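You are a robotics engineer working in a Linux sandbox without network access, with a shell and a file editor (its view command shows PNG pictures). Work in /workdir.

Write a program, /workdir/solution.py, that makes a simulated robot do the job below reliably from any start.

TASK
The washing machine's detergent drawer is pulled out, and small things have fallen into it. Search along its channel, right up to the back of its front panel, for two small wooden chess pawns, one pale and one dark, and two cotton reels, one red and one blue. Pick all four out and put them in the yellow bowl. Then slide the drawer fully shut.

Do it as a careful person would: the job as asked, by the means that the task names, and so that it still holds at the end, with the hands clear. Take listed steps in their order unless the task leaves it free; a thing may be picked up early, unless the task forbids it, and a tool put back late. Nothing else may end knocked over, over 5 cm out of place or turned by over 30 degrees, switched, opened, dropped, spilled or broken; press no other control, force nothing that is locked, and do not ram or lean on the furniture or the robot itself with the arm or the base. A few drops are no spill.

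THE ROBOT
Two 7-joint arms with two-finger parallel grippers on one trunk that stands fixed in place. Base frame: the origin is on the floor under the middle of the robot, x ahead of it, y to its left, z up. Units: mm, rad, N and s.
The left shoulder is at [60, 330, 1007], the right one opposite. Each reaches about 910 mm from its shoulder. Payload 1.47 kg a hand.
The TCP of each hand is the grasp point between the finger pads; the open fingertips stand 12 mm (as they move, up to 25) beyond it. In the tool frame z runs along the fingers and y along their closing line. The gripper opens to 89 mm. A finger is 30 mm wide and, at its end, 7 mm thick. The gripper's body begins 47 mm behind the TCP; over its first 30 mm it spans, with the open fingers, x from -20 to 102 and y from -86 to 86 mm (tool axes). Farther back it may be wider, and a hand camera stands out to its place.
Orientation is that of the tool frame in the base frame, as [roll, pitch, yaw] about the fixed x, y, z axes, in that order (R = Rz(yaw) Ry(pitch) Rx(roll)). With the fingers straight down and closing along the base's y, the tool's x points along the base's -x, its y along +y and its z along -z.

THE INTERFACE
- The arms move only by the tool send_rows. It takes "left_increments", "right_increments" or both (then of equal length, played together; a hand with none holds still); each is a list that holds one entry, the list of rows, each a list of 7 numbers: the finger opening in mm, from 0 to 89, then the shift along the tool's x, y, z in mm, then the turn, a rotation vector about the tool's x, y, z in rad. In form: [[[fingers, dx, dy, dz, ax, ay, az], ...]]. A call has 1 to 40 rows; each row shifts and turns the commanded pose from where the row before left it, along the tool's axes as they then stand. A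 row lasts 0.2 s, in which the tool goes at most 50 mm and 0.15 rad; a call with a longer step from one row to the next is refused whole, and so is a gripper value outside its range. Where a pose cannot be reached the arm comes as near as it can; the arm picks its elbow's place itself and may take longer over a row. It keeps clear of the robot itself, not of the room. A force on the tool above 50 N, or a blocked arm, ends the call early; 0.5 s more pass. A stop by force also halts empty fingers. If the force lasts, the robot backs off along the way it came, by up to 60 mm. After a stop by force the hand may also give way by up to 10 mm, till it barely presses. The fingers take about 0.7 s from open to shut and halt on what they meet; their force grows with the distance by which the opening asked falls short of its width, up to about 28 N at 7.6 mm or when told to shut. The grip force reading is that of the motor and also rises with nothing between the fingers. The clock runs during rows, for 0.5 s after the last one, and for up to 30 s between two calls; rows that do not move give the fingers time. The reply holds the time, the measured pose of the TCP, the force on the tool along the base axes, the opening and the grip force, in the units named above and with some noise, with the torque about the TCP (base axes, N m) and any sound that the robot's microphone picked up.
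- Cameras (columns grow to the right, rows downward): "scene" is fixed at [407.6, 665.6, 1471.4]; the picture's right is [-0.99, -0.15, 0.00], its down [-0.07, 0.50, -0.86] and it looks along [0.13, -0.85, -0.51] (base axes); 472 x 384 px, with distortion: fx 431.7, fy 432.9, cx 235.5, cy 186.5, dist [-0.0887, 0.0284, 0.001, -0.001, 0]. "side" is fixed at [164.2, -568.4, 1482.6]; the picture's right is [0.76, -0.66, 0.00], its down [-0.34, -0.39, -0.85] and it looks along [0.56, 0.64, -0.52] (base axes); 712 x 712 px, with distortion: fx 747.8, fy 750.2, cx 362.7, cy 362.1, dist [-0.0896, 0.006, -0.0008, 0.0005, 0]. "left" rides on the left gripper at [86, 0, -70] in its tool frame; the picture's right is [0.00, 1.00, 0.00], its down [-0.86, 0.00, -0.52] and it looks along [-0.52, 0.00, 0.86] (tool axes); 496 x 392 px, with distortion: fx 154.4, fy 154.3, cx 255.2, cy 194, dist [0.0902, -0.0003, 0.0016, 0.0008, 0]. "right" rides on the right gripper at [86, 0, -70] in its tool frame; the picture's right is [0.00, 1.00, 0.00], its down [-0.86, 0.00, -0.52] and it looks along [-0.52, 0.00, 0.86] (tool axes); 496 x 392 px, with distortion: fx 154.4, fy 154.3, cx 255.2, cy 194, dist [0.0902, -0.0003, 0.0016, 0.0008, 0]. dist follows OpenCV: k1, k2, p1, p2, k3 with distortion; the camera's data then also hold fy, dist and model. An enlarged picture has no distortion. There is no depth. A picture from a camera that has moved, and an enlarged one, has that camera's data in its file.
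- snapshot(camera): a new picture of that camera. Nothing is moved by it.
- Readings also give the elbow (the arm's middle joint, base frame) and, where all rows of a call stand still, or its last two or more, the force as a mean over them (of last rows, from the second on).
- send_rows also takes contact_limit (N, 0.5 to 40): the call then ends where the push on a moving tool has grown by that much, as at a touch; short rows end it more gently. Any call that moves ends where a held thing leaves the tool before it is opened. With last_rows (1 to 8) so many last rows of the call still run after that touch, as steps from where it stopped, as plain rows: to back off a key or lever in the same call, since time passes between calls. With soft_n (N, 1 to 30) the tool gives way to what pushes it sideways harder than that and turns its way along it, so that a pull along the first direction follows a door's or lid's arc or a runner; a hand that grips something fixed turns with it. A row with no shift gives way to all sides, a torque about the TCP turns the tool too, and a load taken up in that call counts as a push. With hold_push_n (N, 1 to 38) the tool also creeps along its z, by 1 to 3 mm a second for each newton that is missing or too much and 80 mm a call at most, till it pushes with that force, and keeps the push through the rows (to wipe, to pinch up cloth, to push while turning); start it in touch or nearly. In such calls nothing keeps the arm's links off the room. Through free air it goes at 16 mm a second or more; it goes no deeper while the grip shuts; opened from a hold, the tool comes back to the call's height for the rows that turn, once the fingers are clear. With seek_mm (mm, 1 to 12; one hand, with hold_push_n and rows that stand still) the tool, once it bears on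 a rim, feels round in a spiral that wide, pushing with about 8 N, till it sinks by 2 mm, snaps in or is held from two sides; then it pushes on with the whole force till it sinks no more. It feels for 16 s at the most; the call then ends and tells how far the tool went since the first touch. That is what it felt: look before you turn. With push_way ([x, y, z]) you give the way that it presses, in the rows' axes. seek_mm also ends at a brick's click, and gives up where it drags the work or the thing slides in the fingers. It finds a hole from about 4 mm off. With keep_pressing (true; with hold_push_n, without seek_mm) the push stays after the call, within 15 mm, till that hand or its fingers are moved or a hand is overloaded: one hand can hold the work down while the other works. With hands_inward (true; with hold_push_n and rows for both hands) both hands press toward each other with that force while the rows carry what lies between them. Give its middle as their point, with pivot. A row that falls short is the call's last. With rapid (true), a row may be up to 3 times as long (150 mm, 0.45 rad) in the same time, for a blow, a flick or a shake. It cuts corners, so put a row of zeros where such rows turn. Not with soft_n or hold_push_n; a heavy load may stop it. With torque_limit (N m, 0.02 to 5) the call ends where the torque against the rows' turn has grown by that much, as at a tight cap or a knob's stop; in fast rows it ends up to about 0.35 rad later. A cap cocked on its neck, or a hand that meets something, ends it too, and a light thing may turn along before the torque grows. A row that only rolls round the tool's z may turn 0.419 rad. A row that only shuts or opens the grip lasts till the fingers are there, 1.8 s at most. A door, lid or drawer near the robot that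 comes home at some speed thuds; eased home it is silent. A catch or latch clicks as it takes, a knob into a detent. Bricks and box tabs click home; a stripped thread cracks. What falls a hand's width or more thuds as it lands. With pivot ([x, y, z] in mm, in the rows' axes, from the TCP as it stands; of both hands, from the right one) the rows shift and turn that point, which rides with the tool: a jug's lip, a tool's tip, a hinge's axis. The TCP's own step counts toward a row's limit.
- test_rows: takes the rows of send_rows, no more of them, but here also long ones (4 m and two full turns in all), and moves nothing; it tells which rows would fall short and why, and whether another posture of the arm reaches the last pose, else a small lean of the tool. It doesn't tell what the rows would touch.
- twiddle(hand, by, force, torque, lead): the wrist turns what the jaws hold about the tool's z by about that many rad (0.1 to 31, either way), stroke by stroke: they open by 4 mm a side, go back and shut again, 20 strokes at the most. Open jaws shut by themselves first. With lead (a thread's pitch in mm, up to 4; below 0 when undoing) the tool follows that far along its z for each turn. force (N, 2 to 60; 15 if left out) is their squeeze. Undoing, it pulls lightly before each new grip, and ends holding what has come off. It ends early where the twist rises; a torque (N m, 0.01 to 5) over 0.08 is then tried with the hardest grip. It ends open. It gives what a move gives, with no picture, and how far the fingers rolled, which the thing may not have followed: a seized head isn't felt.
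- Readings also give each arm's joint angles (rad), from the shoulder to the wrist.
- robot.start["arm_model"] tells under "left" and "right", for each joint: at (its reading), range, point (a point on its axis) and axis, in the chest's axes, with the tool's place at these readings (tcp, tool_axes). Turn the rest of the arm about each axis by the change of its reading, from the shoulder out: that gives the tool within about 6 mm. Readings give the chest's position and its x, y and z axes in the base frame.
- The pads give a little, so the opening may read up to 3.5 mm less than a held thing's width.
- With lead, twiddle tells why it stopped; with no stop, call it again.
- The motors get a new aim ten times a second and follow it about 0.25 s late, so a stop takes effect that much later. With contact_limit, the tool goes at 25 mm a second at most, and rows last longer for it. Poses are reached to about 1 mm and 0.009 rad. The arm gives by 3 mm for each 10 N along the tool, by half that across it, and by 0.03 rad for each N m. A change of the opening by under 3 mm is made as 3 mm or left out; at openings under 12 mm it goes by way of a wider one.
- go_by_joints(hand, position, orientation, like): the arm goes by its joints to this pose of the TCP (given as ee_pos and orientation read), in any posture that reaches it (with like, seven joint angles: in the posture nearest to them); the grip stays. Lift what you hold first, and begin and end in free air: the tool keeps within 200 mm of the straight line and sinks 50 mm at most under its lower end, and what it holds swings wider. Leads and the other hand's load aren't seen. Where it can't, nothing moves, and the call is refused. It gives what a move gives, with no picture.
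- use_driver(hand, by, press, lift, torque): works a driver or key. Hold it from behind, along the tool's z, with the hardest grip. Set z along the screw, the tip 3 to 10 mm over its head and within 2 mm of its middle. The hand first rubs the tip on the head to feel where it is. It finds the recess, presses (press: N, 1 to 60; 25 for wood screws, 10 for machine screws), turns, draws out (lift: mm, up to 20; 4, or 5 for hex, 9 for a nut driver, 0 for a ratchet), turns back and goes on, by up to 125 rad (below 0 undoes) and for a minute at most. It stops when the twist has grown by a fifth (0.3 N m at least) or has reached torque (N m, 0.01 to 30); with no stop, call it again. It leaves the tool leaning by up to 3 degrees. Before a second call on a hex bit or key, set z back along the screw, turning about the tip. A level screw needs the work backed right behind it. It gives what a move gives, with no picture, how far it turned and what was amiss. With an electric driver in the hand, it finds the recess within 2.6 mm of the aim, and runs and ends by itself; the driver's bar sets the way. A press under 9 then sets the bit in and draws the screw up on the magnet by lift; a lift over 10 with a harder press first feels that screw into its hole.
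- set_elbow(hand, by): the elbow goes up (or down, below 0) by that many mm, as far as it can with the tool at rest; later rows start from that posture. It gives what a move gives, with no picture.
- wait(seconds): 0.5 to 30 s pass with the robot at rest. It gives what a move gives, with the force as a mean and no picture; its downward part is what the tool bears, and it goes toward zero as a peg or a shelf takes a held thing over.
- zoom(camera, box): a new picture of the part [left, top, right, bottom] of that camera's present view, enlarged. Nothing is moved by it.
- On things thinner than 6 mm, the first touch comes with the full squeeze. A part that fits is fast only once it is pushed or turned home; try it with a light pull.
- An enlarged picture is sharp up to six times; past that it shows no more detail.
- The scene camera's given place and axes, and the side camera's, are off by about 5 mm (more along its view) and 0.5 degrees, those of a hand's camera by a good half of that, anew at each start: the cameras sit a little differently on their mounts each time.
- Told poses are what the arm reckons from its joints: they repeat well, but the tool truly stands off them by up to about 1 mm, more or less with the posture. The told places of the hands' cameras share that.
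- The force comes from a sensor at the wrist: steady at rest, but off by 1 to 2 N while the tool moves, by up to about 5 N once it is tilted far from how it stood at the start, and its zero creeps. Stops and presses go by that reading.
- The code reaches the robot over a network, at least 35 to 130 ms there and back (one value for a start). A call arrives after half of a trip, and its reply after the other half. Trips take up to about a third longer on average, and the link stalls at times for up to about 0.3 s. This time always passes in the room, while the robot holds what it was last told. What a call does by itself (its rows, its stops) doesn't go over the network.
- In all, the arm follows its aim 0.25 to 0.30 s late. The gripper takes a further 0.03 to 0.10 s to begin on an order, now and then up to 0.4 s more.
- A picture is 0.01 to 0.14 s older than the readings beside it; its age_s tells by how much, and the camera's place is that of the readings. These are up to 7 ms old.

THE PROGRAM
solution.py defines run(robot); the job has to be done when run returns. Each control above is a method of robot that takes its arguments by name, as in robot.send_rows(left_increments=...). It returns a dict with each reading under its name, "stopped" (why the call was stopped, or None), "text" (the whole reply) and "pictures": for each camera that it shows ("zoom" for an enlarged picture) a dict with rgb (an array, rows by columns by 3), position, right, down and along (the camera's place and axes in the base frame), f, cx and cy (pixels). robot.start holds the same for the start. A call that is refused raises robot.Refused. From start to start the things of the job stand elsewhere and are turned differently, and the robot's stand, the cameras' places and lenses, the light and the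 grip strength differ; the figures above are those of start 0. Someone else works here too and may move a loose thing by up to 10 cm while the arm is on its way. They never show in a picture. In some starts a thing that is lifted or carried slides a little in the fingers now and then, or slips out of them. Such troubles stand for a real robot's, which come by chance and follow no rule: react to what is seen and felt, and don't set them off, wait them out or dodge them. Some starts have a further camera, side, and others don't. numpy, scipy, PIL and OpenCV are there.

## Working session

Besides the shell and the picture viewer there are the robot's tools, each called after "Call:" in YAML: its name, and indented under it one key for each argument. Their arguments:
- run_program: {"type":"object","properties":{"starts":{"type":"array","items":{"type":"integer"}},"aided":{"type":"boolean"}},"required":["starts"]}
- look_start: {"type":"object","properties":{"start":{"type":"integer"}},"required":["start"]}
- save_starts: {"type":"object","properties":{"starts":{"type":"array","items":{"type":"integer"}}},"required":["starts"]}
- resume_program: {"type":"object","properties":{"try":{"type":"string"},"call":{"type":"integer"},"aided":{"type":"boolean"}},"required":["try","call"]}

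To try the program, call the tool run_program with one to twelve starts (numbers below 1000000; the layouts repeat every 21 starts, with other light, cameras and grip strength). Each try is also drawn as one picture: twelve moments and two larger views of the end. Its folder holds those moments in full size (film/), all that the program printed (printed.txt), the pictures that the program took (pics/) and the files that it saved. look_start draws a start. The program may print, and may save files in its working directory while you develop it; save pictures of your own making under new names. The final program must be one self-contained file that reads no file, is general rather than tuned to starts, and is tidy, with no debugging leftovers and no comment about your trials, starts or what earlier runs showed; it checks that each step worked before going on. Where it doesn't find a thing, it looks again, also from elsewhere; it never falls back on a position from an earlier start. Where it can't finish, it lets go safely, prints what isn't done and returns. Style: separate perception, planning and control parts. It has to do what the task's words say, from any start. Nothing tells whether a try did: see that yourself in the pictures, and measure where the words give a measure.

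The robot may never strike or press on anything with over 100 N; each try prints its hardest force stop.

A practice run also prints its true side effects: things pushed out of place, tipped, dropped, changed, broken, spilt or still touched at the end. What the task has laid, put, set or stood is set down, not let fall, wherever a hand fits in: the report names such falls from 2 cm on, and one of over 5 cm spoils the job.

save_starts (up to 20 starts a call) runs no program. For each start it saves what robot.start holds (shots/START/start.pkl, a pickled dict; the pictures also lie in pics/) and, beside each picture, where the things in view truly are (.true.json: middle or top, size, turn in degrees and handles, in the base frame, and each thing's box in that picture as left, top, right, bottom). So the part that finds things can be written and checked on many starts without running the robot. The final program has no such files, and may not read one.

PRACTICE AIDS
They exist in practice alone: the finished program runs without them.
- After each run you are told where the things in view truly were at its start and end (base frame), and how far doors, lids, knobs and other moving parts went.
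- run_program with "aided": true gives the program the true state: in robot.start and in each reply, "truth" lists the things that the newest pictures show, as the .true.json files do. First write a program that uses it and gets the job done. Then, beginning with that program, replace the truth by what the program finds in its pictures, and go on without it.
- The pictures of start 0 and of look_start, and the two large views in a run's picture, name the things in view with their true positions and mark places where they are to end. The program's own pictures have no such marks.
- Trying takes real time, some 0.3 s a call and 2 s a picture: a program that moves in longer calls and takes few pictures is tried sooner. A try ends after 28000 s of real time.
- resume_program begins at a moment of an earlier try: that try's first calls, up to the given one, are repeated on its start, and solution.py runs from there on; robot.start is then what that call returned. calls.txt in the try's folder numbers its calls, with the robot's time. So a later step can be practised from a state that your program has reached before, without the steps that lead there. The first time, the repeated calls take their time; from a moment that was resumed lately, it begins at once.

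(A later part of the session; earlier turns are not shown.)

```bash
cd /workdir && cat src/e_control.py src/f_job.py src/z_dev.py
```

```text
# =============================================================================
# Control
# =============================================================================

class Arm:
    """One arm, moved along straight lines that start and end gently."""

    ROW_TIME, MOST_ROWS, TURN_SPEED = 0.2, 38, 0.6

    def __init__(self, robot, hand):
        self.robot, self.hand = robot, hand
        self.side = 1.0 if hand == "left" else -1.0
        self.shoulder = (np.array(robot.start["chest position"])
                         + robot.start["arm_model"][hand]["point"][0])
        self.heading = 0.0
        self.take(robot.start)
        self.asked_gap = min(self.gap, 89.0)

    def take(self, reply):
        self.position = np.array(reply[f"{self.hand}_ee_pos"], float)
        self.axes = Rotation.from_euler("xyz", reply[f"{self.hand}_orientation"]).as_matrix()
        self.gap = reply[f"{self.hand}_finger_gap"]
        self.force = np.array(reply[f"{self.hand}_contact_force"], float)
        change = bearing(self.axes[:, 1]) - np.pi / 2 - self.heading
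        self.heading += (change + np.pi) % (2 * np.pi) - np.pi
        return reply.get("stopped")

    @property
    def pose(self):
        pitch = np.arctan2(self.axes[:, 2] @ level(self.heading), -self.axes[2, 2])
        return Pose(self.position, self.heading, float(pitch))

    def rows_through(self, poses):
        rows, position, axes = [], self.position, self.axes
        for pose in poses:
            rows.append([float(self.asked_gap), *((pose.position - position) @ axes).tolist(),
                         *Rotation.from_matrix(axes.T @ pose.axes).as_rotvec().tolist()])
            position, axes = pose.position, pose.axes
        return rows

    def send(self, rows, **limits):
        return self.take(self.robot.send_rows(**{f"{self.hand}_increments": [rows]}, **limits))

    def still(self, count):
        return [[float(self.asked_gap), 0, 0, 0, 0, 0, 0]] * count

    @staticmethod
    def between(start, end, shares):
        return [Pose(start.position + s * (end.position - start.position),
                     start.heading + s * (end.heading - start.heading),
                     start.pitch + s * (end.pitch - start.pitch)) for s in shares]

    def reaches(self, *poses):
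        """Whether the arm can go through these poses from where it is."""
        stops = [self.pose, *poses]
        path = [p for a, b in zip(stops, stops[1:]) for p in self.between(a, b, (0.25, 0.5, 0.75, 1))]
        reply = self.robot.test_rows(**{f"{self.hand}_increments": [self.rows_through(path)]})
        return "fall short" not in reply["text"]

    def move(self, goal, speed=200.0, touch=None):
        """Go straight to the goal. Returns why the move was stopped, or None."""
        start = self.pose
        swing = np.hypot(goal.heading - start.heading, goal.pitch - start.pitch)
        seconds = max(np.linalg.norm(goal.position - start.position) / speed, swing / self.TURN_SPEED)
        count = int((1.0 if touch else 1.5) * seconds / self.ROW_TIME) + 1
        s = np.arange(1, count + 1) / count
        rows = self.rows_through(self.between(start, goal, s if touch else s * s * (3 - 2 * s)))
        limits = {"contact_limit": touch} if touch else {}
        for first in range(0, count, self.MOST_ROWS):
            last = first + self.MOST_ROWS >= count
            stopped = self.send(rows[first:first + self.MOST_ROWS] + self.still(2 * last), **limits)
            if stopped:
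                return stopped
        return None

    def go(self, goal, speed=200.0, within=3.0):
        """Move through free air and correct what is left over. Returns whether it got there."""
        for _ in range(3):
            if self.move(goal, speed):
                return False
            askew = Rotation.from_matrix(self.axes.T @ goal.axes).magnitude()
            if np.linalg.norm(goal.position - self.position) < within and askew < 0.012 * within + 0.004:
                return True
        return bool(np.linalg.norm(goal.position - self.position) < 2 * within + 1 and askew < 0.06)

    def stroke(self, direction, steps):
        """Go along a direction by these lengths, one to a row."""
        self.send(self.rows_through([self.pose.shifted(direction * d) for d in np.cumsum(steps)]) + self.still(2))

    def grip(self, gap):
        self.asked_gap = gap
        self.send(self.still(4))


class Eye:
    """The camera on an arm's hand."""

    def __init__(self, robot, arm):
        self.robot, self.arm = robot, arm
        self.lens = robot.start["pictures"][arm.hand]
        view = View(self.lens)
        self.mount, self.mount_axes = (view.position - arm.position) @ arm.axes, arm.axes.T @ view.axes
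        self.mount_error = np.zeros(6)

    def go(self, position, heading, pitch):
        """Take the camera, not the TCP, to a position."""
        pose = Pose(position, heading, pitch)
        self.arm.go(pose.shifted(-pose.axes @ self.mount), within=10)

    def look(self, centre, radius):
        """An enlarged view of a level circle."""
        circle = centre + radius * np.array([level(a) for a in np.linspace(0, 2 * np.pi, 24)])
        local = ((circle - self.arm.position) @ self.arm.axes - self.mount) @ self.mount_axes
        flat = np.clip(local[:, :2] / np.maximum(local[:, 2:], 1), -1.6, 1.6)
        flat *= 1 + self.lens["dist"][0] * np.sum(flat ** 2, axis=1, keepdims=True)
        size = np.array(self.lens["rgb"].shape[1::-1]) - 1
        pixels = np.clip(flat * self.lens["f"] + (self.lens["cx"], self.lens["cy"]), 0, size)
        half = size / 2 * np.clip((np.ptp(pixels, axis=0) / size).max(), 1 / 6, 1)
        middle = np.clip((pixels.min(axis=0) + pixels.max(axis=0)) / 2, half, size - half)
        box = [int(round(x)) for x in (*(middle - half), *(middle + half))]
        return View(self.robot.zoom(camera=self.arm.hand, box=box)["pictures"]["zoom"]).correct(self.mount_error)



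# =============================================================================
# The job
# =============================================================================

# Where the left hand's camera looks into the drawer from, in the drawer's frame:
# (position, heading, pitch). For the right hand they are mirrored.
MEASURING_VIEWS = [((0, 0, 1180), 0.1, -0.2), ((50, -130, 1085), 1.5, 0.0), ((0, 90, 1085), -0.5, 0.0)]
CHANNEL_VIEWS = [((20, -80, 1085), 0.5, 0.0), ((20, 80, 1085), -0.1, 0.0)]
DEEP_VIEWS = [((-90, 40, 1060), 0.0, 0.45), ((-90, -40, 1060), 0.2, 0.45)]


class Job:
    def __init__(self, robot):
        self.eyes = [Eye(robot, Arm(robot, hand)) for hand in ("left", "right")]
        self.eye, self.arm = self.eyes[0], self.eyes[0].arm
        self.drawer = self.drawn_out = self.bowl = None
        self.contents = {}      # the items in the bowl, by name
        self.held = None        # the item between the fingers, in the tool frame
        self.tries = Counter()
        self.shut = False

    @property
    def missing(self):
        return [name for name in PROFILES if name not in self.contents]

    def do(self):
        tops = self.survey(0.0, (400, 0, WALL_TOP), "the drawer", self.drawer_in_sight)
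        self.bowl = self.survey(0.45, (700, 0, WORKTOP), "the yellow bowl",
                                lambda view, centre: find_bowl([view], centre, 400))
        self.choose_arm()
        self.measure_drawer(tops)
        self.empty_drawer()
        self.shut_drawer()

    # ---- finding one's way -------------------------------------------------

    def survey(self, pitch, centre, what, finder):
        """Look over the room ahead with either hand, from one place after another, till something shows."""
        for ahead, aside, look_aside in ((290, -160, 0), (360, -20, 250), (200, -200, 0), (420, -200, 0)):
            for eye in self.eyes:
                arm = eye.arm
                arm.go(Pose(arm.shoulder + (ahead, aside * arm.side, 210), 0.0, pitch), within=10)
                middle = centre + np.array([0, look_aside * arm.side, 0])
                found = finder(eye.look(middle, 330), middle)
                if found is not None:
                    return found
        raise Trouble(f"{what} was not found")

    def drawer_in_sight(self, view, centre):
        """The tops of reels that stand just short of the worktop's edge. They tell roughly where the drawer is."""
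        tops = np.array(find_reel_tops(view, centre, 330, step=1.0))
        for top in tops:
            heading, edge_point = find_worktop_edge([view], top)
            if 10 < (edge_point - top) @ level(heading) < 105:
                tops = tops[apart(tops, top) < 130]
                middle = tops.mean(axis=0) * (1, 1, 0)
                along = (edge_point - middle) @ level(heading) - 110
                self.drawer = Drawer(middle + along * level(heading), heading, 110.0)
                return tops
        return None

    def choose_arm(self):
        """Work with the nearer arm and take the other out of its way."""
        self.eye, idle = sorted(self.eyes, key=lambda eye: apart(eye.arm.shoulder, self.bowl)
                                + 0.3 * apart(eye.arm.shoulder, self.drawer.origin))
        self.arm, idle = self.eye.arm, idle.arm
        idle.go(Pose(idle.shoulder + (230, 50 * idle.side, 275), 0.6 * idle.side, 0.0), within=10)

    def drawer_views(self, stations, radius, u=58):
        views = []
        for position, heading, pitch in stations:
            self.eye.go(self.drawer.to_base(np.multiply(position, (1, self.arm.side, 1))),
                        self.drawer.heading + heading * self.arm.side, pitch)
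            views.append(self.eye.look(self.drawer.to_base((u, 0, WALL_TOP - 10)), radius))
        return views

    def measure_drawer(self, tops):
        """Find how the hand's camera sits on its mount, and with that exactly where the drawer is."""
        for _ in range(3):
            views = self.drawer_views(MEASURING_VIEWS + CHANNEL_VIEWS, 140, u=70)
            centre = self.drawer.to_base((50, 0, 0))
            tops = np.array(find_reel_tops(views[0], centre, 110) or tops)
            error = calibrate(views, tops)
            if error is None:
                continue
            self.eye.mount_error = error
            views = [view.correct(error) for view in views]
            drawer = find_drawer(views, centre, *find_worktop_edge(views, centre))
            if drawer:
                self.drawer = self.drawn_out = drawer
                return
        raise Trouble("the drawer could not be measured")

    def search_channel(self, names):
        """The named items that are in the channel. Notes if the drawer has slid."""
        views = self.drawer_views(CHANNEL_VIEWS, 95)
        drawer = find_drawer(views, self.drawer.to_base((50, 0, 0)), self.drawer.heading, self.drawer.edge_point)
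        if drawer and apart(drawer.origin, self.drawer.origin) > 1.5:
            self.drawer = drawer
        items = find_in_channel(names, views, self.drawer)
        if len(items) < len(names):
            items = find_in_channel(names, views + self.drawer_views(DEEP_VIEWS, 95, u=85), self.drawer)
        return items

    def views_round(self, centre, radius, asides=(50, -50)):
        """Views of a part of the worktop, from as steeply above as the arm reaches."""
        outward, views = bearing(centre - self.arm.shoulder), []
        for aside in asides:
            for back, pitch in ((40, 0.0), (40, 0.3), (50, 0.6), (70, 0.8), (130, 0.8), (230, 0.8)):
                pose = Pose(centre + turn(outward) @ (-back, aside, 0), outward + 0.35 * self.arm.side, pitch)
                pose = pose.at_height(WORKTOP + 220)
                if self.arm.reaches(pose):
                    self.arm.go(pose, within=10)
                    break
            views.append(self.eye.look(centre + 30 * UP, radius))
        return views

    def bowl_is_at(self, bowl):
        shift, self.bowl = bowl - self.bowl, bowl
        self.contents = {name: item.moved(np.eye(3), shift) for name, item in self.contents.items()}

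    def look_into_bowl(self, newcomers=()):
        """Find the bowl anew and what lies in it, with a second look for a newcomer that does not show."""
        for radius in (105, 220, 105, 350, 105):
            views = self.views_round(self.bowl, radius)
            bowl = find_bowl(views, self.bowl, radius)
            if bowl is not None:
                close = apart(bowl, self.bowl) < 25 and radius < 200
                self.bowl_is_at(bowl)
                if close:
                    break
        else:
            raise Trouble("the yellow bowl was lost from sight")
        names = [*self.contents, *newcomers]
        items = find_items(names, views, in_bowl(self.bowl))
        if set(newcomers) - set(items):
            items = find_items(names, views + self.views_round(self.bowl, 105, (140, -140)), in_bowl(self.bowl))
        self.contents.update(items)

    def search_worktop(self, names):
        """Named items that have fallen on the worktop, along the way to the bowl or beside it."""
        first, across = self.drawer.edge_point + 120 * level(self.drawer.heading), level(self.drawer.heading + np.pi / 2)
        for aside in (0, -220, 220):
            for centre in (first + WORKTOP * UP + aside * across, self.bowl + aside * across):
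                place = on_worktop(self.drawer, self.bowl)
                for name, item in find_items(names, self.views_round(centre, 190), place).items():
                    items = find_items(names, self.views_round(item.middle - 20 * UP, 80), place)
                    if name in items:
                        return items
        return {}

    # ---- taking the items out ----------------------------------------------

    def empty_drawer(self):
        for _ in range(60):
            items = self.search_channel(self.missing or list(PROFILES))
            for name in items:
                self.contents.pop(name, None)
            if items:
                self.work_in_channel(items)
            elif self.missing:
                self.recover_strays()
            else:
                return
        raise Trouble("the things would not come out")

    def work_in_channel(self, items):
        """One step: take what can be gripped firmly, or else make an item easier to grip."""
        headings = self.drawer.heading + np.radians(np.arange(-90, 91, 7.5))
        grasps = []
        for item in items.values():
            failures = self.tries[item.name, "grasp"]
            found = plan_grasps(item, Relief(item.middle, self.drawer, self.bowl, items.values()), headings,
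                                np.radians(np.arange(-10, 46, 5)), self.drawer.heading + 0.5 * np.sin(2 * failures), 0.3)
            grasps += [(grasp.merit + 3 * (item.profile is REEL) - 2 * failures, item, grasp) for grasp in found[:15]]
        grasps = [pair for _, *pair in sorted(grasps, key=lambda entry: -entry[0])]
        if self.fetch([(item, grasp) for item, grasp in grasps
< truncated 98 characters >, "drag"]]):
            return
        if any(self.drag(item, items.values()) for item in items.values() if self.tries[item.name, "drag"] < 5):
            return
        deep = any(self.drawer.to_own(item.middle)[0] > self.drawer.edge - 32 for item in items.values())
        if deep and self.tries["jog"] < 16:
            self.jog_drawer()
        elif not self.fetch([(item, grasp) for item, grasp in grasps if self.tries[item.name, "grasp"] < 10]):
            raise Trouble("the fingers cannot get at the " + " or the ".join(items))

    def recover_strays(self):
        """What is missing is not in the channel, so it has slipped into the bowl or on to the worktop."""
        self.look_into_bowl(self.missing)
        if not self.missing:
            return
        items = self.search_worktop(self.missing)
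        for item in items.values():
            outward = bearing(item.middle - self.arm.shoulder)
            least = self.least_pitch(item.middle, outward + 0.35 * self.arm.side, 0.0)
            if least is None or self.tries[item.name, "grasp"] >= 10:
                continue
            grasps = plan_grasps(item, Relief(item.middle, self.drawer, self.bowl, items.values()),
                                 np.sort(outward + self.arm.side * np.arange(-0.3, 2.9, 0.15)),
                                 least + np.arange(0, 0.5, 0.12), outward + 0.35 * self.arm.side, least + 0.1)
            if self.fetch([(item, grasp) for grasp in grasps[self.tries[item.name, "grasp"]:][:40]]):
                return
        self.tries["search"] += 1
        if self.tries["search"] >= 2:
            raise Trouble("the " + " and the ".join(self.missing) + " could not be "
                          + ("reached" if items else "found"))

    def fetch(self, candidates):
        """Try to bring an item to the bowl with the first grasp in reach. Returns whether there was one."""
        for item, grasp in candidates:
            if self.arm.reaches(lifted(grasp.pose, grasp.opening), grasp.pose):
                self.tries[item.name, "grasp"] += 1
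                if self.pick(item, grasp) and self.set_in_bowl(grasp):
                    self.look_into_bowl([item.name])
                return True
        return False

    def descend(self, pose, gap, short_by=0.0):
        """Come straight down on a pose, feeling the way for the last part. Returns whether nothing was met."""
        arm = self.arm
        arm.asked_gap = gap
        if not (arm.go(lifted(pose, gap)) and arm.go(pose.at_height(min(arm.position[2], pose.position[2] + 55)),
                                                    speed=100, within=0.6)):
            return False
        goal = pose.shifted(short_by * UP)
        arm.move(goal, speed=20, touch=5)
        return bool(np.linalg.norm(arm.position - goal.position) < 2.5)

    def rise(self):
        self.arm.move(lifted(self.arm.pose, round(self.arm.gap), self.held), speed=120)

    def still_holding(self):
        if self.held and self.arm.gap < 6:
            print(f"The {self.held.name} has slipped out of the fingers.")
            self.held = None
            self.arm.grip(40.0)
        return self.held is not None

    def pick(self, item, grasp):
        arm = self.arm
        if self.descend(grasp.pose, grasp.opening):
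            arm.grip(0.0)
            if max(grasp.width - 7, 8) < arm.gap < grasp.width + 3:
                held = item.moved(arm.axes.T, -arm.axes.T @ arm.position)
                self.held = held.moved(np.eye(3), -held.middle * (0, 1, 0))
            else:
                arm.grip(grasp.opening)
        self.rise()
        return self.still_holding()

    def drag(self, item, items):
        """Draw an item away from the walls with a fingertip on its top. Returns whether there was a way to."""
        arm, others = self.arm, [other for other in items if other is not item]
        ways = plan_drags(item, others, self.drawer, Relief(item.middle, self.drawer, self.bowl, others),
                          self.drawer.heading + np.radians(np.arange(-90, 91, 15)))
        for pose, shift in ways[:12]:
            if arm.reaches(lifted(pose, 0), pose):
                self.tries[item.name, "drag"] += 1
                if self.descend(pose, 0.0, short_by=6) and arm.move(pose.shifted(-5 * UP), speed=4, touch=2):
                    pressing = pose.at_height(arm.position[2] - 0.8)
                    arm.move(pressing, speed=10)
                    arm.move(pressing.shifted(shift), speed=8, touch=10)
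                self.rise()
                return True
        return False

    def jog_drawer(self):
        """Bring what is under the worktop forward: nudge the drawer in under it, and ease the drawer out again."""
        arm, drawer, stroke = self.arm, self.drawer, 45
        self.tries["jog"] += 1
        for steps, pitch in (((20, 40, 50, 14, 4), 0.5), ((20, 40, 50, 14, 4), 0.2), ((35, 45, 10), 0.2)):
            start = at_panel(drawer, pitch, stroke - sum(steps))
            if arm.reaches(lifted(start, 0), start, at_panel(drawer, pitch, stroke)):
                break
        if self.descend(start, 0.0):
            arm.stroke(level(drawer.heading), steps)
            arm.move(arm.pose.shifted(-15 * level(drawer.heading)))
        self.rise()
        hook = Pose(drawer.to_base((stroke + 24, 0, PANEL_TOP + 12)), drawer.heading, 0.2)
        if self.descend(hook, 0.0):
            arm.move(replace(hook, position=self.drawn_out.to_base((10.5, 0, PANEL_TOP + 12))), speed=25, touch=38)
            arm.move(arm.pose.shifted(10 * level(drawer.heading)), speed=40)
        self.rise()

    # ---- putting them in the bowl ------------------------------------------

    def least_pitch(self, point, heading, first):
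        """The least pitch, from first on, at which the hand gets down to a point on the worktop, or None."""
        for pitch in np.arange(first, 1.25, 0.1):
            pose = Pose(point, heading, pitch)
            if self.arm.reaches(pose.at_height(WORKTOP + 130), pose.at_height(WORKTOP + 35)):
                return float(pitch)
        return None

    def ways_into_bowl(self, pitch):
        """The hand's orientations that reach into the bowl, and the spots of its floor that they reach."""
        outward = bearing(self.bowl - self.arm.shoulder)
        for beyond in (42, 15, -12):
            ways = []
            for swing in (0.35, 0.8, 1.25):
                heading = outward + swing * self.arm.side
                pitch = self.least_pitch(self.bowl + beyond * level(outward), heading, pitch)
                if pitch is None or (ways and pitch > ways[0].pitch + 0.25):
                    break
                ways.append(Pose(self.bowl, heading, pitch))
            if ways:
                spots = grid(self.bowl, 45, 45, 3, outward)
                return ways, spots[(apart(spots, self.bowl) < 46) & ((spots - self.bowl) @ level(outward) <= beyond)]
            pitch = 0.8
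        raise Trouble("the bowl is out of reach")

    def hover_over_bowl(self, grasp):
        """Carry the item over the bowl and see that the bowl is still there. Returns the ways in, if it is held."""
        arm = self.arm
        inland = self.drawer.edge + 30 - self.drawer.to_own(arm.position)[0]
        if inland > 0:
            arm.move(arm.pose.shifted(inland * level(self.drawer.heading)), speed=150)
        for _ in range(4):
            if not self.still_holding():
                return None
            ways, spots = self.ways_into_bowl(grasp.pose.pitch)
            near_side = self.bowl - 12 * level(ways[0].heading)
            arm.move(lifted(replace(ways[0], position=near_side), grasp.width, self.held), speed=150)
            if not self.still_holding():
                return None
            bowl = find_bowl([self.eye.look(self.bowl + BOWL_HEIGHT * UP, 110)], self.bowl, 30)
            if bowl is not None and apart(bowl, self.bowl) < 25:
                shift = bowl - self.bowl
                if np.linalg.norm(shift) > 4:
                    self.bowl_is_at(bowl)
                    spots = spots + shift
                return ways, spots
            self.look_into_bowl()
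        raise Trouble("the bowl is not where it was seen")

    def set_in_bowl(self, grasp):
        """Lower the held item till it rests on a free spot of the bowl, and let go. Returns whether it did."""
        arm, plan = self.arm, self.hover_over_bowl(grasp)
        if plan is None:
            return False
        ways, spots = plan
        relief = Relief(self.bowl, self.drawer, self.bowl, self.contents.values())
        outward = level(bearing(self.bowl - arm.shoulder))
        dislike = 0.25 * np.abs(apart(spots, self.bowl) - 22) - 0.08 * (spots - self.bowl) @ outward
        for leeway in (7, 9, 12, 16, 22, np.inf):
            _, pose = min((plan_setting_down(self.held, grasp.width + 6, way, spots, dislike, relief) for way in ways),
                          key=lambda plan: plan[0])
            arm.go(lifted(pose, grasp.width, self.held), speed=100, within=1.5)
            if self.still_holding():
                arm.move(pose.shifted(-6 * UP), speed=20, touch=3)
            if not self.still_holding() or arm.position[2] < pose.position[2] + leeway:
                break
            dislike = dislike + 30 * (apart(spots, pose.position + pose.axes @ self.held.middle) < 14)
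            self.rise()
        self.let_go()
        return True

    def let_go(self):
        self.held = None
        self.arm.grip(min(self.arm.gap + 7, 89.0))
        self.rise()

    # ---- the end -----------------------------------------------------------

    def shut_drawer(self):
        """Push the panel home, and feel that it has stayed flush with the machine."""
        arm, drawer, pitch = self.arm, self.drawer, 0.5
        travel = drawer.edge + SHUT_SETBACK + PANEL_THICK
        if not self.descend(at_panel(drawer, pitch, -20), 0.0):
            raise Trouble("the hand did not get in front of the drawer")
        arm.move(at_panel(drawer, pitch, travel - 10), speed=25, touch=38)
        for force, beyond in ((20, 7), (30, 11), (40, 14)):
            arm.move(at_panel(drawer, pitch, travel + beyond), speed=5, touch=force)
            arm.move(arm.pose.shifted(-10 * level(drawer.heading)), speed=40)
            home = at_panel(drawer, pitch, travel)
            arm.move(home.shifted(3 * level(drawer.heading)), speed=4, touch=3)
            self.shut = (home.position - arm.position) @ level(drawer.heading) < 2.0
            if self.shut:
                break
        arm.move(arm.pose.shifted(-60 * level(drawer.heading)), speed=100)
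        self.rise()
        if not self.shut:
            raise Trouble("the drawer will not go home")

    def stop_safely(self):
        """Set down whatever is held where the hand is, and lift the hand clear."""
        if self.still_holding():
            self.arm.move(self.arm.pose.at_height(CHANNEL_FLOOR + 20), speed=25, touch=3)
            self.let_go()
        elif self.arm.position[2] < WORKTOP + BOWL_HEIGHT:
            self.rise()

    def left_undone(self):
        return [f"the {name} is not in the bowl" for name in self.missing] + ["the drawer is not shut"] * (not self.shut)


def run(robot):
    job = Job(robot)
    try:
        job.do()
        print("Done: both pawns and both reels are in the bowl, and the drawer is shut.")
    except (Trouble, robot.Refused) as trouble:
        job.stop_safely()
        print(f"Stopped, because {trouble}. Not done: {'; '.join(job.left_undone())}.")


# ---- development logging (not part of the final program) ----
import pickle as _pk, time as _tm
_N = [0]; _JOB = [None]; _T = [0]
def _log(*a): print(f'[{_T[0]:.0f}]', *a)
def _own(p):
    d = _JOB[0].drawer
    return np.round(d.to_own(p) if d else p).astype(int).tolist()
def _wrap(cls, name, after=None, before=None):
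    f = getattr(cls, name)
    def g(self, *a, **k):
        if before: before(self, *a, **k)
        r = f(self, *a, **k)
        if after: after(self, r, *a, **k)
        return r
    setattr(cls, name, g)
def _items(r): return ' '.join(f'{n[:4]}{_own(i.middle)}t{np.degrees(np.arccos(np.clip(i.axis[2],-1,1))):.0f}'.replace(' ', '') for n, i in r.items())
def _take(s, r, reply):
    _T[0] = reply.get('time', 0)
    if r and 'as much as was asked' not in r: _log('  STOP', r[:130], s.gap)
    if 'heard' in reply.get('text', ''): _log('  ', reply['text'][reply['text'].index('heard'):][:30].strip())
def _look(s, v, centre, radius):
    j = _JOB[0]
    _pk.dump(dict(pic=dict(rgb=v.rgb.astype('u1'), f=v.focal, cx=v.centre[0], cy=v.centre[1], position=v.told_position, right=v.told_axes[:, 0], down=v.told_axes[:, 1], along=v.told_axes[:, 2]),
                  error=s.mount_error, centre=centre, radius=radius, bowl=j.bowl, drawer=j.drawer and (j.drawer.origin, j.drawer.heading, j.drawer.edge), time=_T[0]), open(f'{_N[0]:02d}_v.pkl', 'wb')); _N[0] += 1
_wrap(Job, '__init__', before=lambda s, r: _JOB.__setitem__(0, s))
_wrap(Arm, 'take', _take); _wrap(Eye, 'look', _look)
_wrap(Arm, 'go', lambda s, r, goal, *a, **k: r or _log('  NOT THERE', s.hand, np.round(goal.position - s.position, 1), round(goal.heading - s.heading, 2)))
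_wrap(Job, 'survey', lambda s, r, *a: _log('survey', _N[0], np.round(r).tolist()))
_wrap(Job, 'measure_drawer', lambda s, r, *a: _log(s.arm.hand, 'drawer', np.round(s.drawer.to_base((29.7, 2.2, 0))[:2], 1), round(np.degrees(s.drawer.heading), 1), round(s.drawer.edge, 1), 'cal', np.round(s.eye.mount_error * [1, 1, 1, 300, 300, 300], 1)))
_wrap(Job, 'search_channel', lambda s, r, *a: _log('channel', _N[0], round(s.drawer.edge, 1), _items(r)))
_wrap(Job, 'search_worktop', lambda s, r, *a: _log('WORKTOP', _N[0], _items(r)))
_wrap(Job, 'look_into_bowl', lambda s, r, *a: _log('bowl', _N[0], _own(s.bowl), _items(s.contents)))
_wrap(Job, 'pick', lambda s, r, i, g: _log('pick' if r else 'PICK FAILED', i.name, f'h{np.degrees(g.pose.heading-s.drawer.heading):.0f} p{np.degrees(g.pose.pitch):.0f} c{g.clearance} w{g.width} b{g.bite:.1f}', s.arm.gap))
_wrap(Job, 'descend', lambda s, r, p, *a, **k: r or _log('  BLOCKED', np.round(s.arm.position - p.position, 1), s.arm.force))
_wrap(Job, 'drag', lambda s, r, i, *a: _log('drag', i.name, r))
_wrap(Job, 'jog_drawer', lambda s, r: _log('JOG'))
_wrap(Job, 'let_go', before=lambda s: s.held and _log('  set', _own(s.arm.position + s.arm.axes @ s.held.middle), 'low %.1f' % ((s.held.surface(3) @ s.arm.axes[2]).min() + s.arm.position[2] - BOWL_FLOOR), 'p%.2f h%.2f' % (s.arm.pose.pitch, s.arm.heading), s.arm.gap, s.arm.force))
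_psd = plan_setting_down
def plan_setting_down(*a):
    r = _psd(*a); print('      plan %.1f z%.0f' % (r[0], r[1].position[2]), end=';' ); return r
def _mv(s, r, goal, speed=200, touch=None):
    if touch == 3 and speed == 4: _log('  shut gap %.1f' % ((goal.position - s.position) @ level(goal.heading) - 3), bool(r))
_wrap(Arm, 'move', _mv)
_run = run
def run(robot):
    _run(robot)
    print('.' * 1500)
```

Call:
run_program:
  starts: [0,3]

```text
start 0: the program ran to its end; ended at 246 s after 191 calls; force stops 0; side effects: none; picture: runs/013_start0/film.png
truly, at the start (base frame, mm): chess pawn middle [443.0, -27.0, 780.0], turned -121.0 degrees; cereal bowl middle [791.0, 4.0, 940.0], turned -159.0 degrees; chess pawn middle [454.0, 22.0, 780.0], turned -178.0 degrees; cotton reel middle [498.0, -34.0, 784.0], turned -96.0 degrees; cotton reel middle [505.0, 26.0, 784.0], turned -96.0 degrees; detergent drawer middle [458.0, 3.0, 780.0], slid to 130.0 (shut 0.0, open 130.0)
truly, at the end (base frame, mm): chess pawn middle [819.0, -7.0, 941.0], turned -98.0 degrees; cereal bowl middle [791.0, 4.0, 940.0], turned -160.0 degrees; chess pawn middle [816.0, 18.0, 941.0], turned 163.0 degrees; cotton reel middle [778.0, 24.0, 935.0], turned -76.0 degrees; cotton reel middle [785.0, -8.0, 932.0], turned -90.0 degrees; detergent drawer middle [587.0, -11.0, 780.0], slid to -0.0 (shut 0.0, open 130.0); washing machine delay button middle [517.0, -195.0, 752.0], slid to -0.0 (shut 0.0, open 2.0); washing machine speed button middle [510.0, -260.0, 752.0], slid to -0.0 (shut 0.0, open 2.0); washing machine start button middle [503.0, -324.0, 752.0], slid to -0.0 (shut 0.0, open 2.0)
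truly, parts that move: detergent drawer slides from 0 (shut) to 130 (open) mm: 130 at the start, -0 to 130 on the way, -0 at the end; washing machine delay button slides from 0 (shut) to 2 (open) mm: -0 at the start, -0 to -0 on the way, -0 at the end; washing machine speed button slides from 0 (shut) to 2 (open) mm: -0 at the start, -0 to -0 on the way, -0 at the end; washing machine start button slides from 0 (shut) to 2 (open) mm: -0 at the start, -0 to -0 on the way, -0 at the end; washer door turns from 0 (shut) to 125 (open) degrees: 0 at the start, 0 to 0 on the way, 0 at the end; kitchen tap lever turns from 0 (shut) to 28 (open) degrees: -0 at the start, -0 to -0 on the way, -0 at the end; tap spout turns from 0 (shut) to 85 (open) degrees: 0 at the start, 0 to 0 on the way, 0 at the end; washing machine programme dial turns from 0 (shut) to 315 (open) degrees: 0 at the start, 0 to 0 on the way, 0 at the end
[74,-30,784]t0 pale[18,-29,780]t0 dark[24,21,780]t0
[97] pick red reel h-38 p15 c3.0 w30.0 b9.0 29.6
      plan 12.6 z971;[110]   set [368, 68, 948] low 2.9 p0.77 h-0.07 29.6 [-0.5 -1.   1.1]
[117] bowl 17 [360, 39, 910] blue[360,28,932]t90 red[350,59,932]t90
[124] channel 19 112.5 pale[19,-29,780]t0 dark[24,22,780]t0
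[141] pick dark pawn h0 p0 c4.0 w18.0 b13.0 17.7
      plan 19.5 z967;[153]   set [384, 63, 949] low 9.0 p0.80 h-0.07 17.7 [-0.3 -0.3 -0.3]
[161] bowl 22 [361, 39, 910] blue[360,28,932]t90 red[350,59,932]t90 dark[381,57,941]t30
[167] channel 24 112.5 pale[19,-29,780]t0
[184] pick pale pawn h0 p0 c4.0 w18.0 b9.0 17.7
      plan 15.3 z969;[197]   set [394, 26, 947] low 6.9 p0.79 h-0.07 17.7 [-1.   0.5  0.3]
[205] bowl 27 [361, 39, 910] blue[357,26,932]t90 red[350,58,932]t90 dark[382,56,941]t30 pale[391,31,941]t36
[216] channel 31 112.5 
[236]    heard: thud
stopped in row 18
[241]   shut gap 1.0 True
Done: both pawns and both reels are in the bowl, and the drawer is shut.
............................................................................................................................................................................................................................................................................................................................................................................................................................................................................................................................................................................................................................................................................................................................................................................................................................................................................................................................................................................................................................................................................................................................................................................................................................................................................................................................................................................................................................................................................................................................................................

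start 3: the program ran to its end; ended at 699 s after 339 calls; force stops 0; side effects: none; picture: runs/013_start3/film.png
truly, at the start (base frame, mm): chess pawn middle [256.0, 81.0, 780.0], turned -92.0 degrees; cereal bowl middle [569.0, -51.0, 940.0], turned 136.0 degrees; chess pawn middle [246.0, 150.0, 780.0], turned -27.0 degrees; cotton reel middle [299.0, 74.0, 784.0], turned -92.0 degrees; cotton reel middle [312.0, 140.0, 784.0], turned 172.0 degrees; detergent drawer middle [256.0, 108.0, 780.0], slid to 130.0 (shut 0.0, open 130.0)
truly, at the end (base frame, mm): chess pawn middle [557.0, -68.0, 937.0], turned -81.0 degrees; cereal bowl middle [570.0, -51.0, 940.0], turned 136.0 degrees; chess pawn middle [562.0, -31.0, 937.0], turned -49.0 degrees; cotton reel middle [591.0, -59.0, 941.0], turned -45.0 degrees; cotton reel middle [302.0, 65.0, 784.0], turned -152.0 degrees; detergent drawer middle [256.0, 108.0, 780.0], slid to 130.0 (shut 0.0, open 130.0); fabric softener bottle middle [508.0, -498.0, 1045.0], turned -102.0 degrees; washing machine delay button middle [329.0, -85.0, 752.0], slid to -0.0 (shut 0.0, open 2.0); laundry capsule middle [370.0, -512.0, 944.0], turned -92.0 degrees; laundry capsule middle [370.0, -512.0, 924.0], turned -92.0 degrees; laundry capsule tub middle [391.0, -538.0, 952.0], turned -92.0 degrees; laundry capsule middle [367.0, -562.0, 944.0], turned -92.0 degrees; cookery book middle [571.0, -511.0, 1035.0], turned -92.0 degrees; laundry capsule middle [415.0, -514.0, 924.0], turned -92.0 degrees; washing machine speed button middle [326.0, -150.0, 752.0], slid to -0.0 (shut 0.0, open 2.0); laundry capsule middle [413.0, -564.0, 924.0], turned -92.0 degrees
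truly, parts that move: detergent drawer slides from 0 (shut) to 130 (open) mm: 130 at the start, 83.5 to 130 on the way, 130 at the end; washing machine delay button slides from 0 (shut) to 2 (open) mm: -0 at the start, -0 to -0 on the way, -0 at the end; washing machine speed button slides from 0 (shut) to 2 (open) mm: -0 at the start, -0 to -0 on the way, -0 at the end; washing machine programme dial turns from 0 (shut) to 315 (open) degrees: 0 at the start, 0 to 0 on the way, 0 at the end; washer door turns from 0 (shut) to 125 (open) degrees: 0 at the start, 0 to 0 on the way, 0 at the end
[250] channel 30 112.4 blue[144,-31,784]t0
[250] drag blue reel False
[287] JOG
[292] channel 32 112.4 blue[132,-31,784]t0
[292] drag blue reel False
[327] JOG
[332] channel 34 112.4 blue[120,-32,784]t0
[332] drag blue reel False
[367] JOG
[372] channel 36 112.4 blue[110,-31,784]t0
[372] drag blue reel False
[410] JOG
[415] channel 38 112.4 blue[100,-32,784]t0
[438] drag blue reel True
[444] channel 40 112.4 blue[104,-34,784]t0
[444] drag blue reel False
[479] JOG
[484] channel 42 112.4 blue[98,-34,784]t0
[508] drag blue reel True
[514] channel 44 112.4 blue[99,-33,784]t0
[539] drag blue reel True
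[545] channel 46 112.4 blue[100,-41,784]t0
[569] drag blue reel True
[574] channel 48 112.4 blue[102,-39,784]t0
[611] JOG
[616] channel 50 112.4 blue[96,-39,784]t0
[653] JOG
[658] channel 52 112.4 blue[87,-39,784]t0
[694] JOG
[699] channel 54 112.4 blue[77,-39,784]t0
Stopped, because the fingers cannot get at the blue reel. Not done: the blue reel is not in the bowl; the drawer is not shut.
............................................................................................................................................................................................................................................................................................................................................................................................................................................................................................................................................................................................................................................................................................................................................................................................................................................................................................................................................................................................................................................................................................................................................................................................................................................................................................................................................................................................................................................................................................................................................................
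```

```bash
cd /workdir && cut -c1-220 runs/013_start3/printed.txt | head -70; head -20 runs/013_start0/printed.txt | cut -c1-220
```

```text
[2] survey 1 [[303.0, 74.0, 808.0], [316.0, 140.0, 808.0]]
[5] survey 2 [573.0, -53.0, 910.0]
[29] left drawer [256.  107.5] -2.4 112.4 cal [ 0.  -1.6 -1.8  1.2  0.1 -0.7]
[36] channel 9 112.4 red[74,-30,784]t0 blue[84,37,784]t0 pale[31,-25,780]t0 dark[18,45,780]t0
[56] pick red reel h-37 p15 c3.0 w30.0 b9.0 29.6
      plan -0.4 z964;      plan -0.4 z964;      plan -0.3 z964;[68]   set [371, -153, 944] low 3.0 p0.26 h0.16 29.6 [-0.5 -0.4  0.5]
[76] bowl 12 [350, -144, 910] red[372,-151,941]t0
[82] channel 14 112.4 blue[84,37,784]t0 pale[31,-25,780]t0 dark[17,45,780]t0
[99] pick pale pawn h0 p10 c4.0 w18.0 b12.0 16.6
      plan 1.3 z954;      plan 0.8 z954;      plan 1.3 z954;[112]   set [338, -161, 937] low 0.5 p0.18 h0.16 16.6 [ 0.  -0.4  0.7]
[120] bowl 17 [350, -143, 910] red[372,-151,941]t0 pale[338,-161,937]t0
[127] channel 19 112.4 blue[84,37,784]t0 dark[17,45,780]t0
[148] drag blue reel True
[154] channel 21 112.4 blue[78,26,784]t0 dark[18,45,780]t0
[174] PICK FAILED blue reel h0 p20 c3.0 w30.0 b15.0 36.6
[179] channel 23 112.4 blue[143,-32,784]t0 dark[18,45,780]t0
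[179] drag blue reel False
[200] drag dark pawn True
[206] channel 25 112.4 blue[144,-32,784]t0 dark[33,27,780]t0
[224] pick dark pawn h7 p10 c4.0 w18.0 b11.6 17.0
      plan 2.3 z955;      plan 4.3 z956;      plan 4.4 z956;[236]   set [342, -124, 937] low 0.5 p0.18 h-0.29 17.0 [-0.6  0.1  0.5]
[244] bowl 28 [350, -143, 910] red[372,-150,941]t0 pale[339,-161,937]t0 dark[343,-123,937]t0
[250] channel 30 112.4 blue[144,-31,784]t0
[250] drag blue reel False
[287] JOG
[292] channel 32 112.4 blue[132,-31,784]t0
[292] drag blue reel False
[327] JOG
[332] channel 34 112.4 blue[120,-32,784]t0
[332] drag blue reel False
[367] JOG
[372] channel 36 112.4 blue[110,-31,784]t0
[372] drag blue reel False
[410] JOG
[415] channel 38 112.4 blue[100,-32,784]t0
[438] drag blue reel True
[444] channel 40 112.4 blue[104,-34,784]t0
[444] drag blue reel False
[479] JOG
[484] channel 42 112.4 blue[98,-34,784]t0
[508] drag blue reel True
[514] channel 44 112.4 blue[99,-33,784]t0
[539] drag blue reel True
[545] channel 46 112.4 blue[100,-41,784]t0
[569] drag blue reel True
[574] channel 48 112.4 blue[102,-39,784]t0
[611] JOG
[616] channel 50 112.4 blue[96,-39,784]t0
[653] JOG
[658] channel 52 112.4 blue[87,-39,784]t0
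[694] JOG
[699] channel 54 112.4 blue[77,-39,784]t0
Stopped, because the fingers cannot get at the blue reel. Not done: the blue reel is not in the bowl; the drawer is not shut.
............................................................................................................................................................................................................................
[1] survey 1 [[504.0, -35.0, 808.0], [510.0, 24.0, 808.0]]
[4] survey 2 [799.0, 2.0, 910.0]
[28] left drawer [457.1   2.3] -6.1 112.5 cal [-1.3 -1.6 -3.6  1.9  0.8 -0.3]
[35] channel 9 112.5 red[74,-30,784]t0 blue[74,30,784]t0 pale[18,-29,780]t0 dark[25,21,780]t0
[52] pick blue reel h38 p15 c3.0 w30.0 b10.5 29.6
      plan -1.6 z962;[65]   set [381, 37, 945] low -0.7 p0.87 h-0.07 29.6 [-0.5  0.   0.3]
[73] bowl 12 [361, 39, 910] blue[361,32,932]t90
[79] channel 14 112.5 red[74,-30,784]t0 pale[18,-29,780]t0 dark[24,21,780]t0
[97] pick red reel h-38 p15 c3.0 w30.0 b9.0 29.6
      plan 12.6 z971;[110]   set [368, 68, 948] low 2.9 p0.77 h-0.07 29.6 [-0.5 -1.   1.1]
[117] bowl 17 [360, 39, 910] blue[360,28,932]t90 red[350,59,932]t90
[124] channel 19 112.5 pale[19,-29,780]t0 dark[24,22,780]t0
[141] pick dark pawn h0 p0 c4.0 w18.0 b13.0 17.7
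      plan 19.5 z967;[153]   set [384, 63, 949] low 9.0 p0.80 h-0.07 17.7 [-0.3 -0.3 -0.3]
[161] bowl 22 [361, 39, 910] blue[360,28,932]t90 red[350,59,932]t90 dark[381,57,941]t30
[167] channel 24 112.5 pale[19,-29,780]t0
[184] pick pale pawn h0 p0 c4.0 w18.0 b9.0 17.7
      plan 15.3 z969;[197]   set [394, 26, 947] low 6.9 p0.79 h-0.07 17.7 [-1.   0.5  0.3]
[205] bowl 27 [361, 39, 910] blue[357,26,932]t90 red[350,58,932]t90 dark[382,56,941]t30 pale[391,31,941]t36
[216] channel 31 112.5 
```

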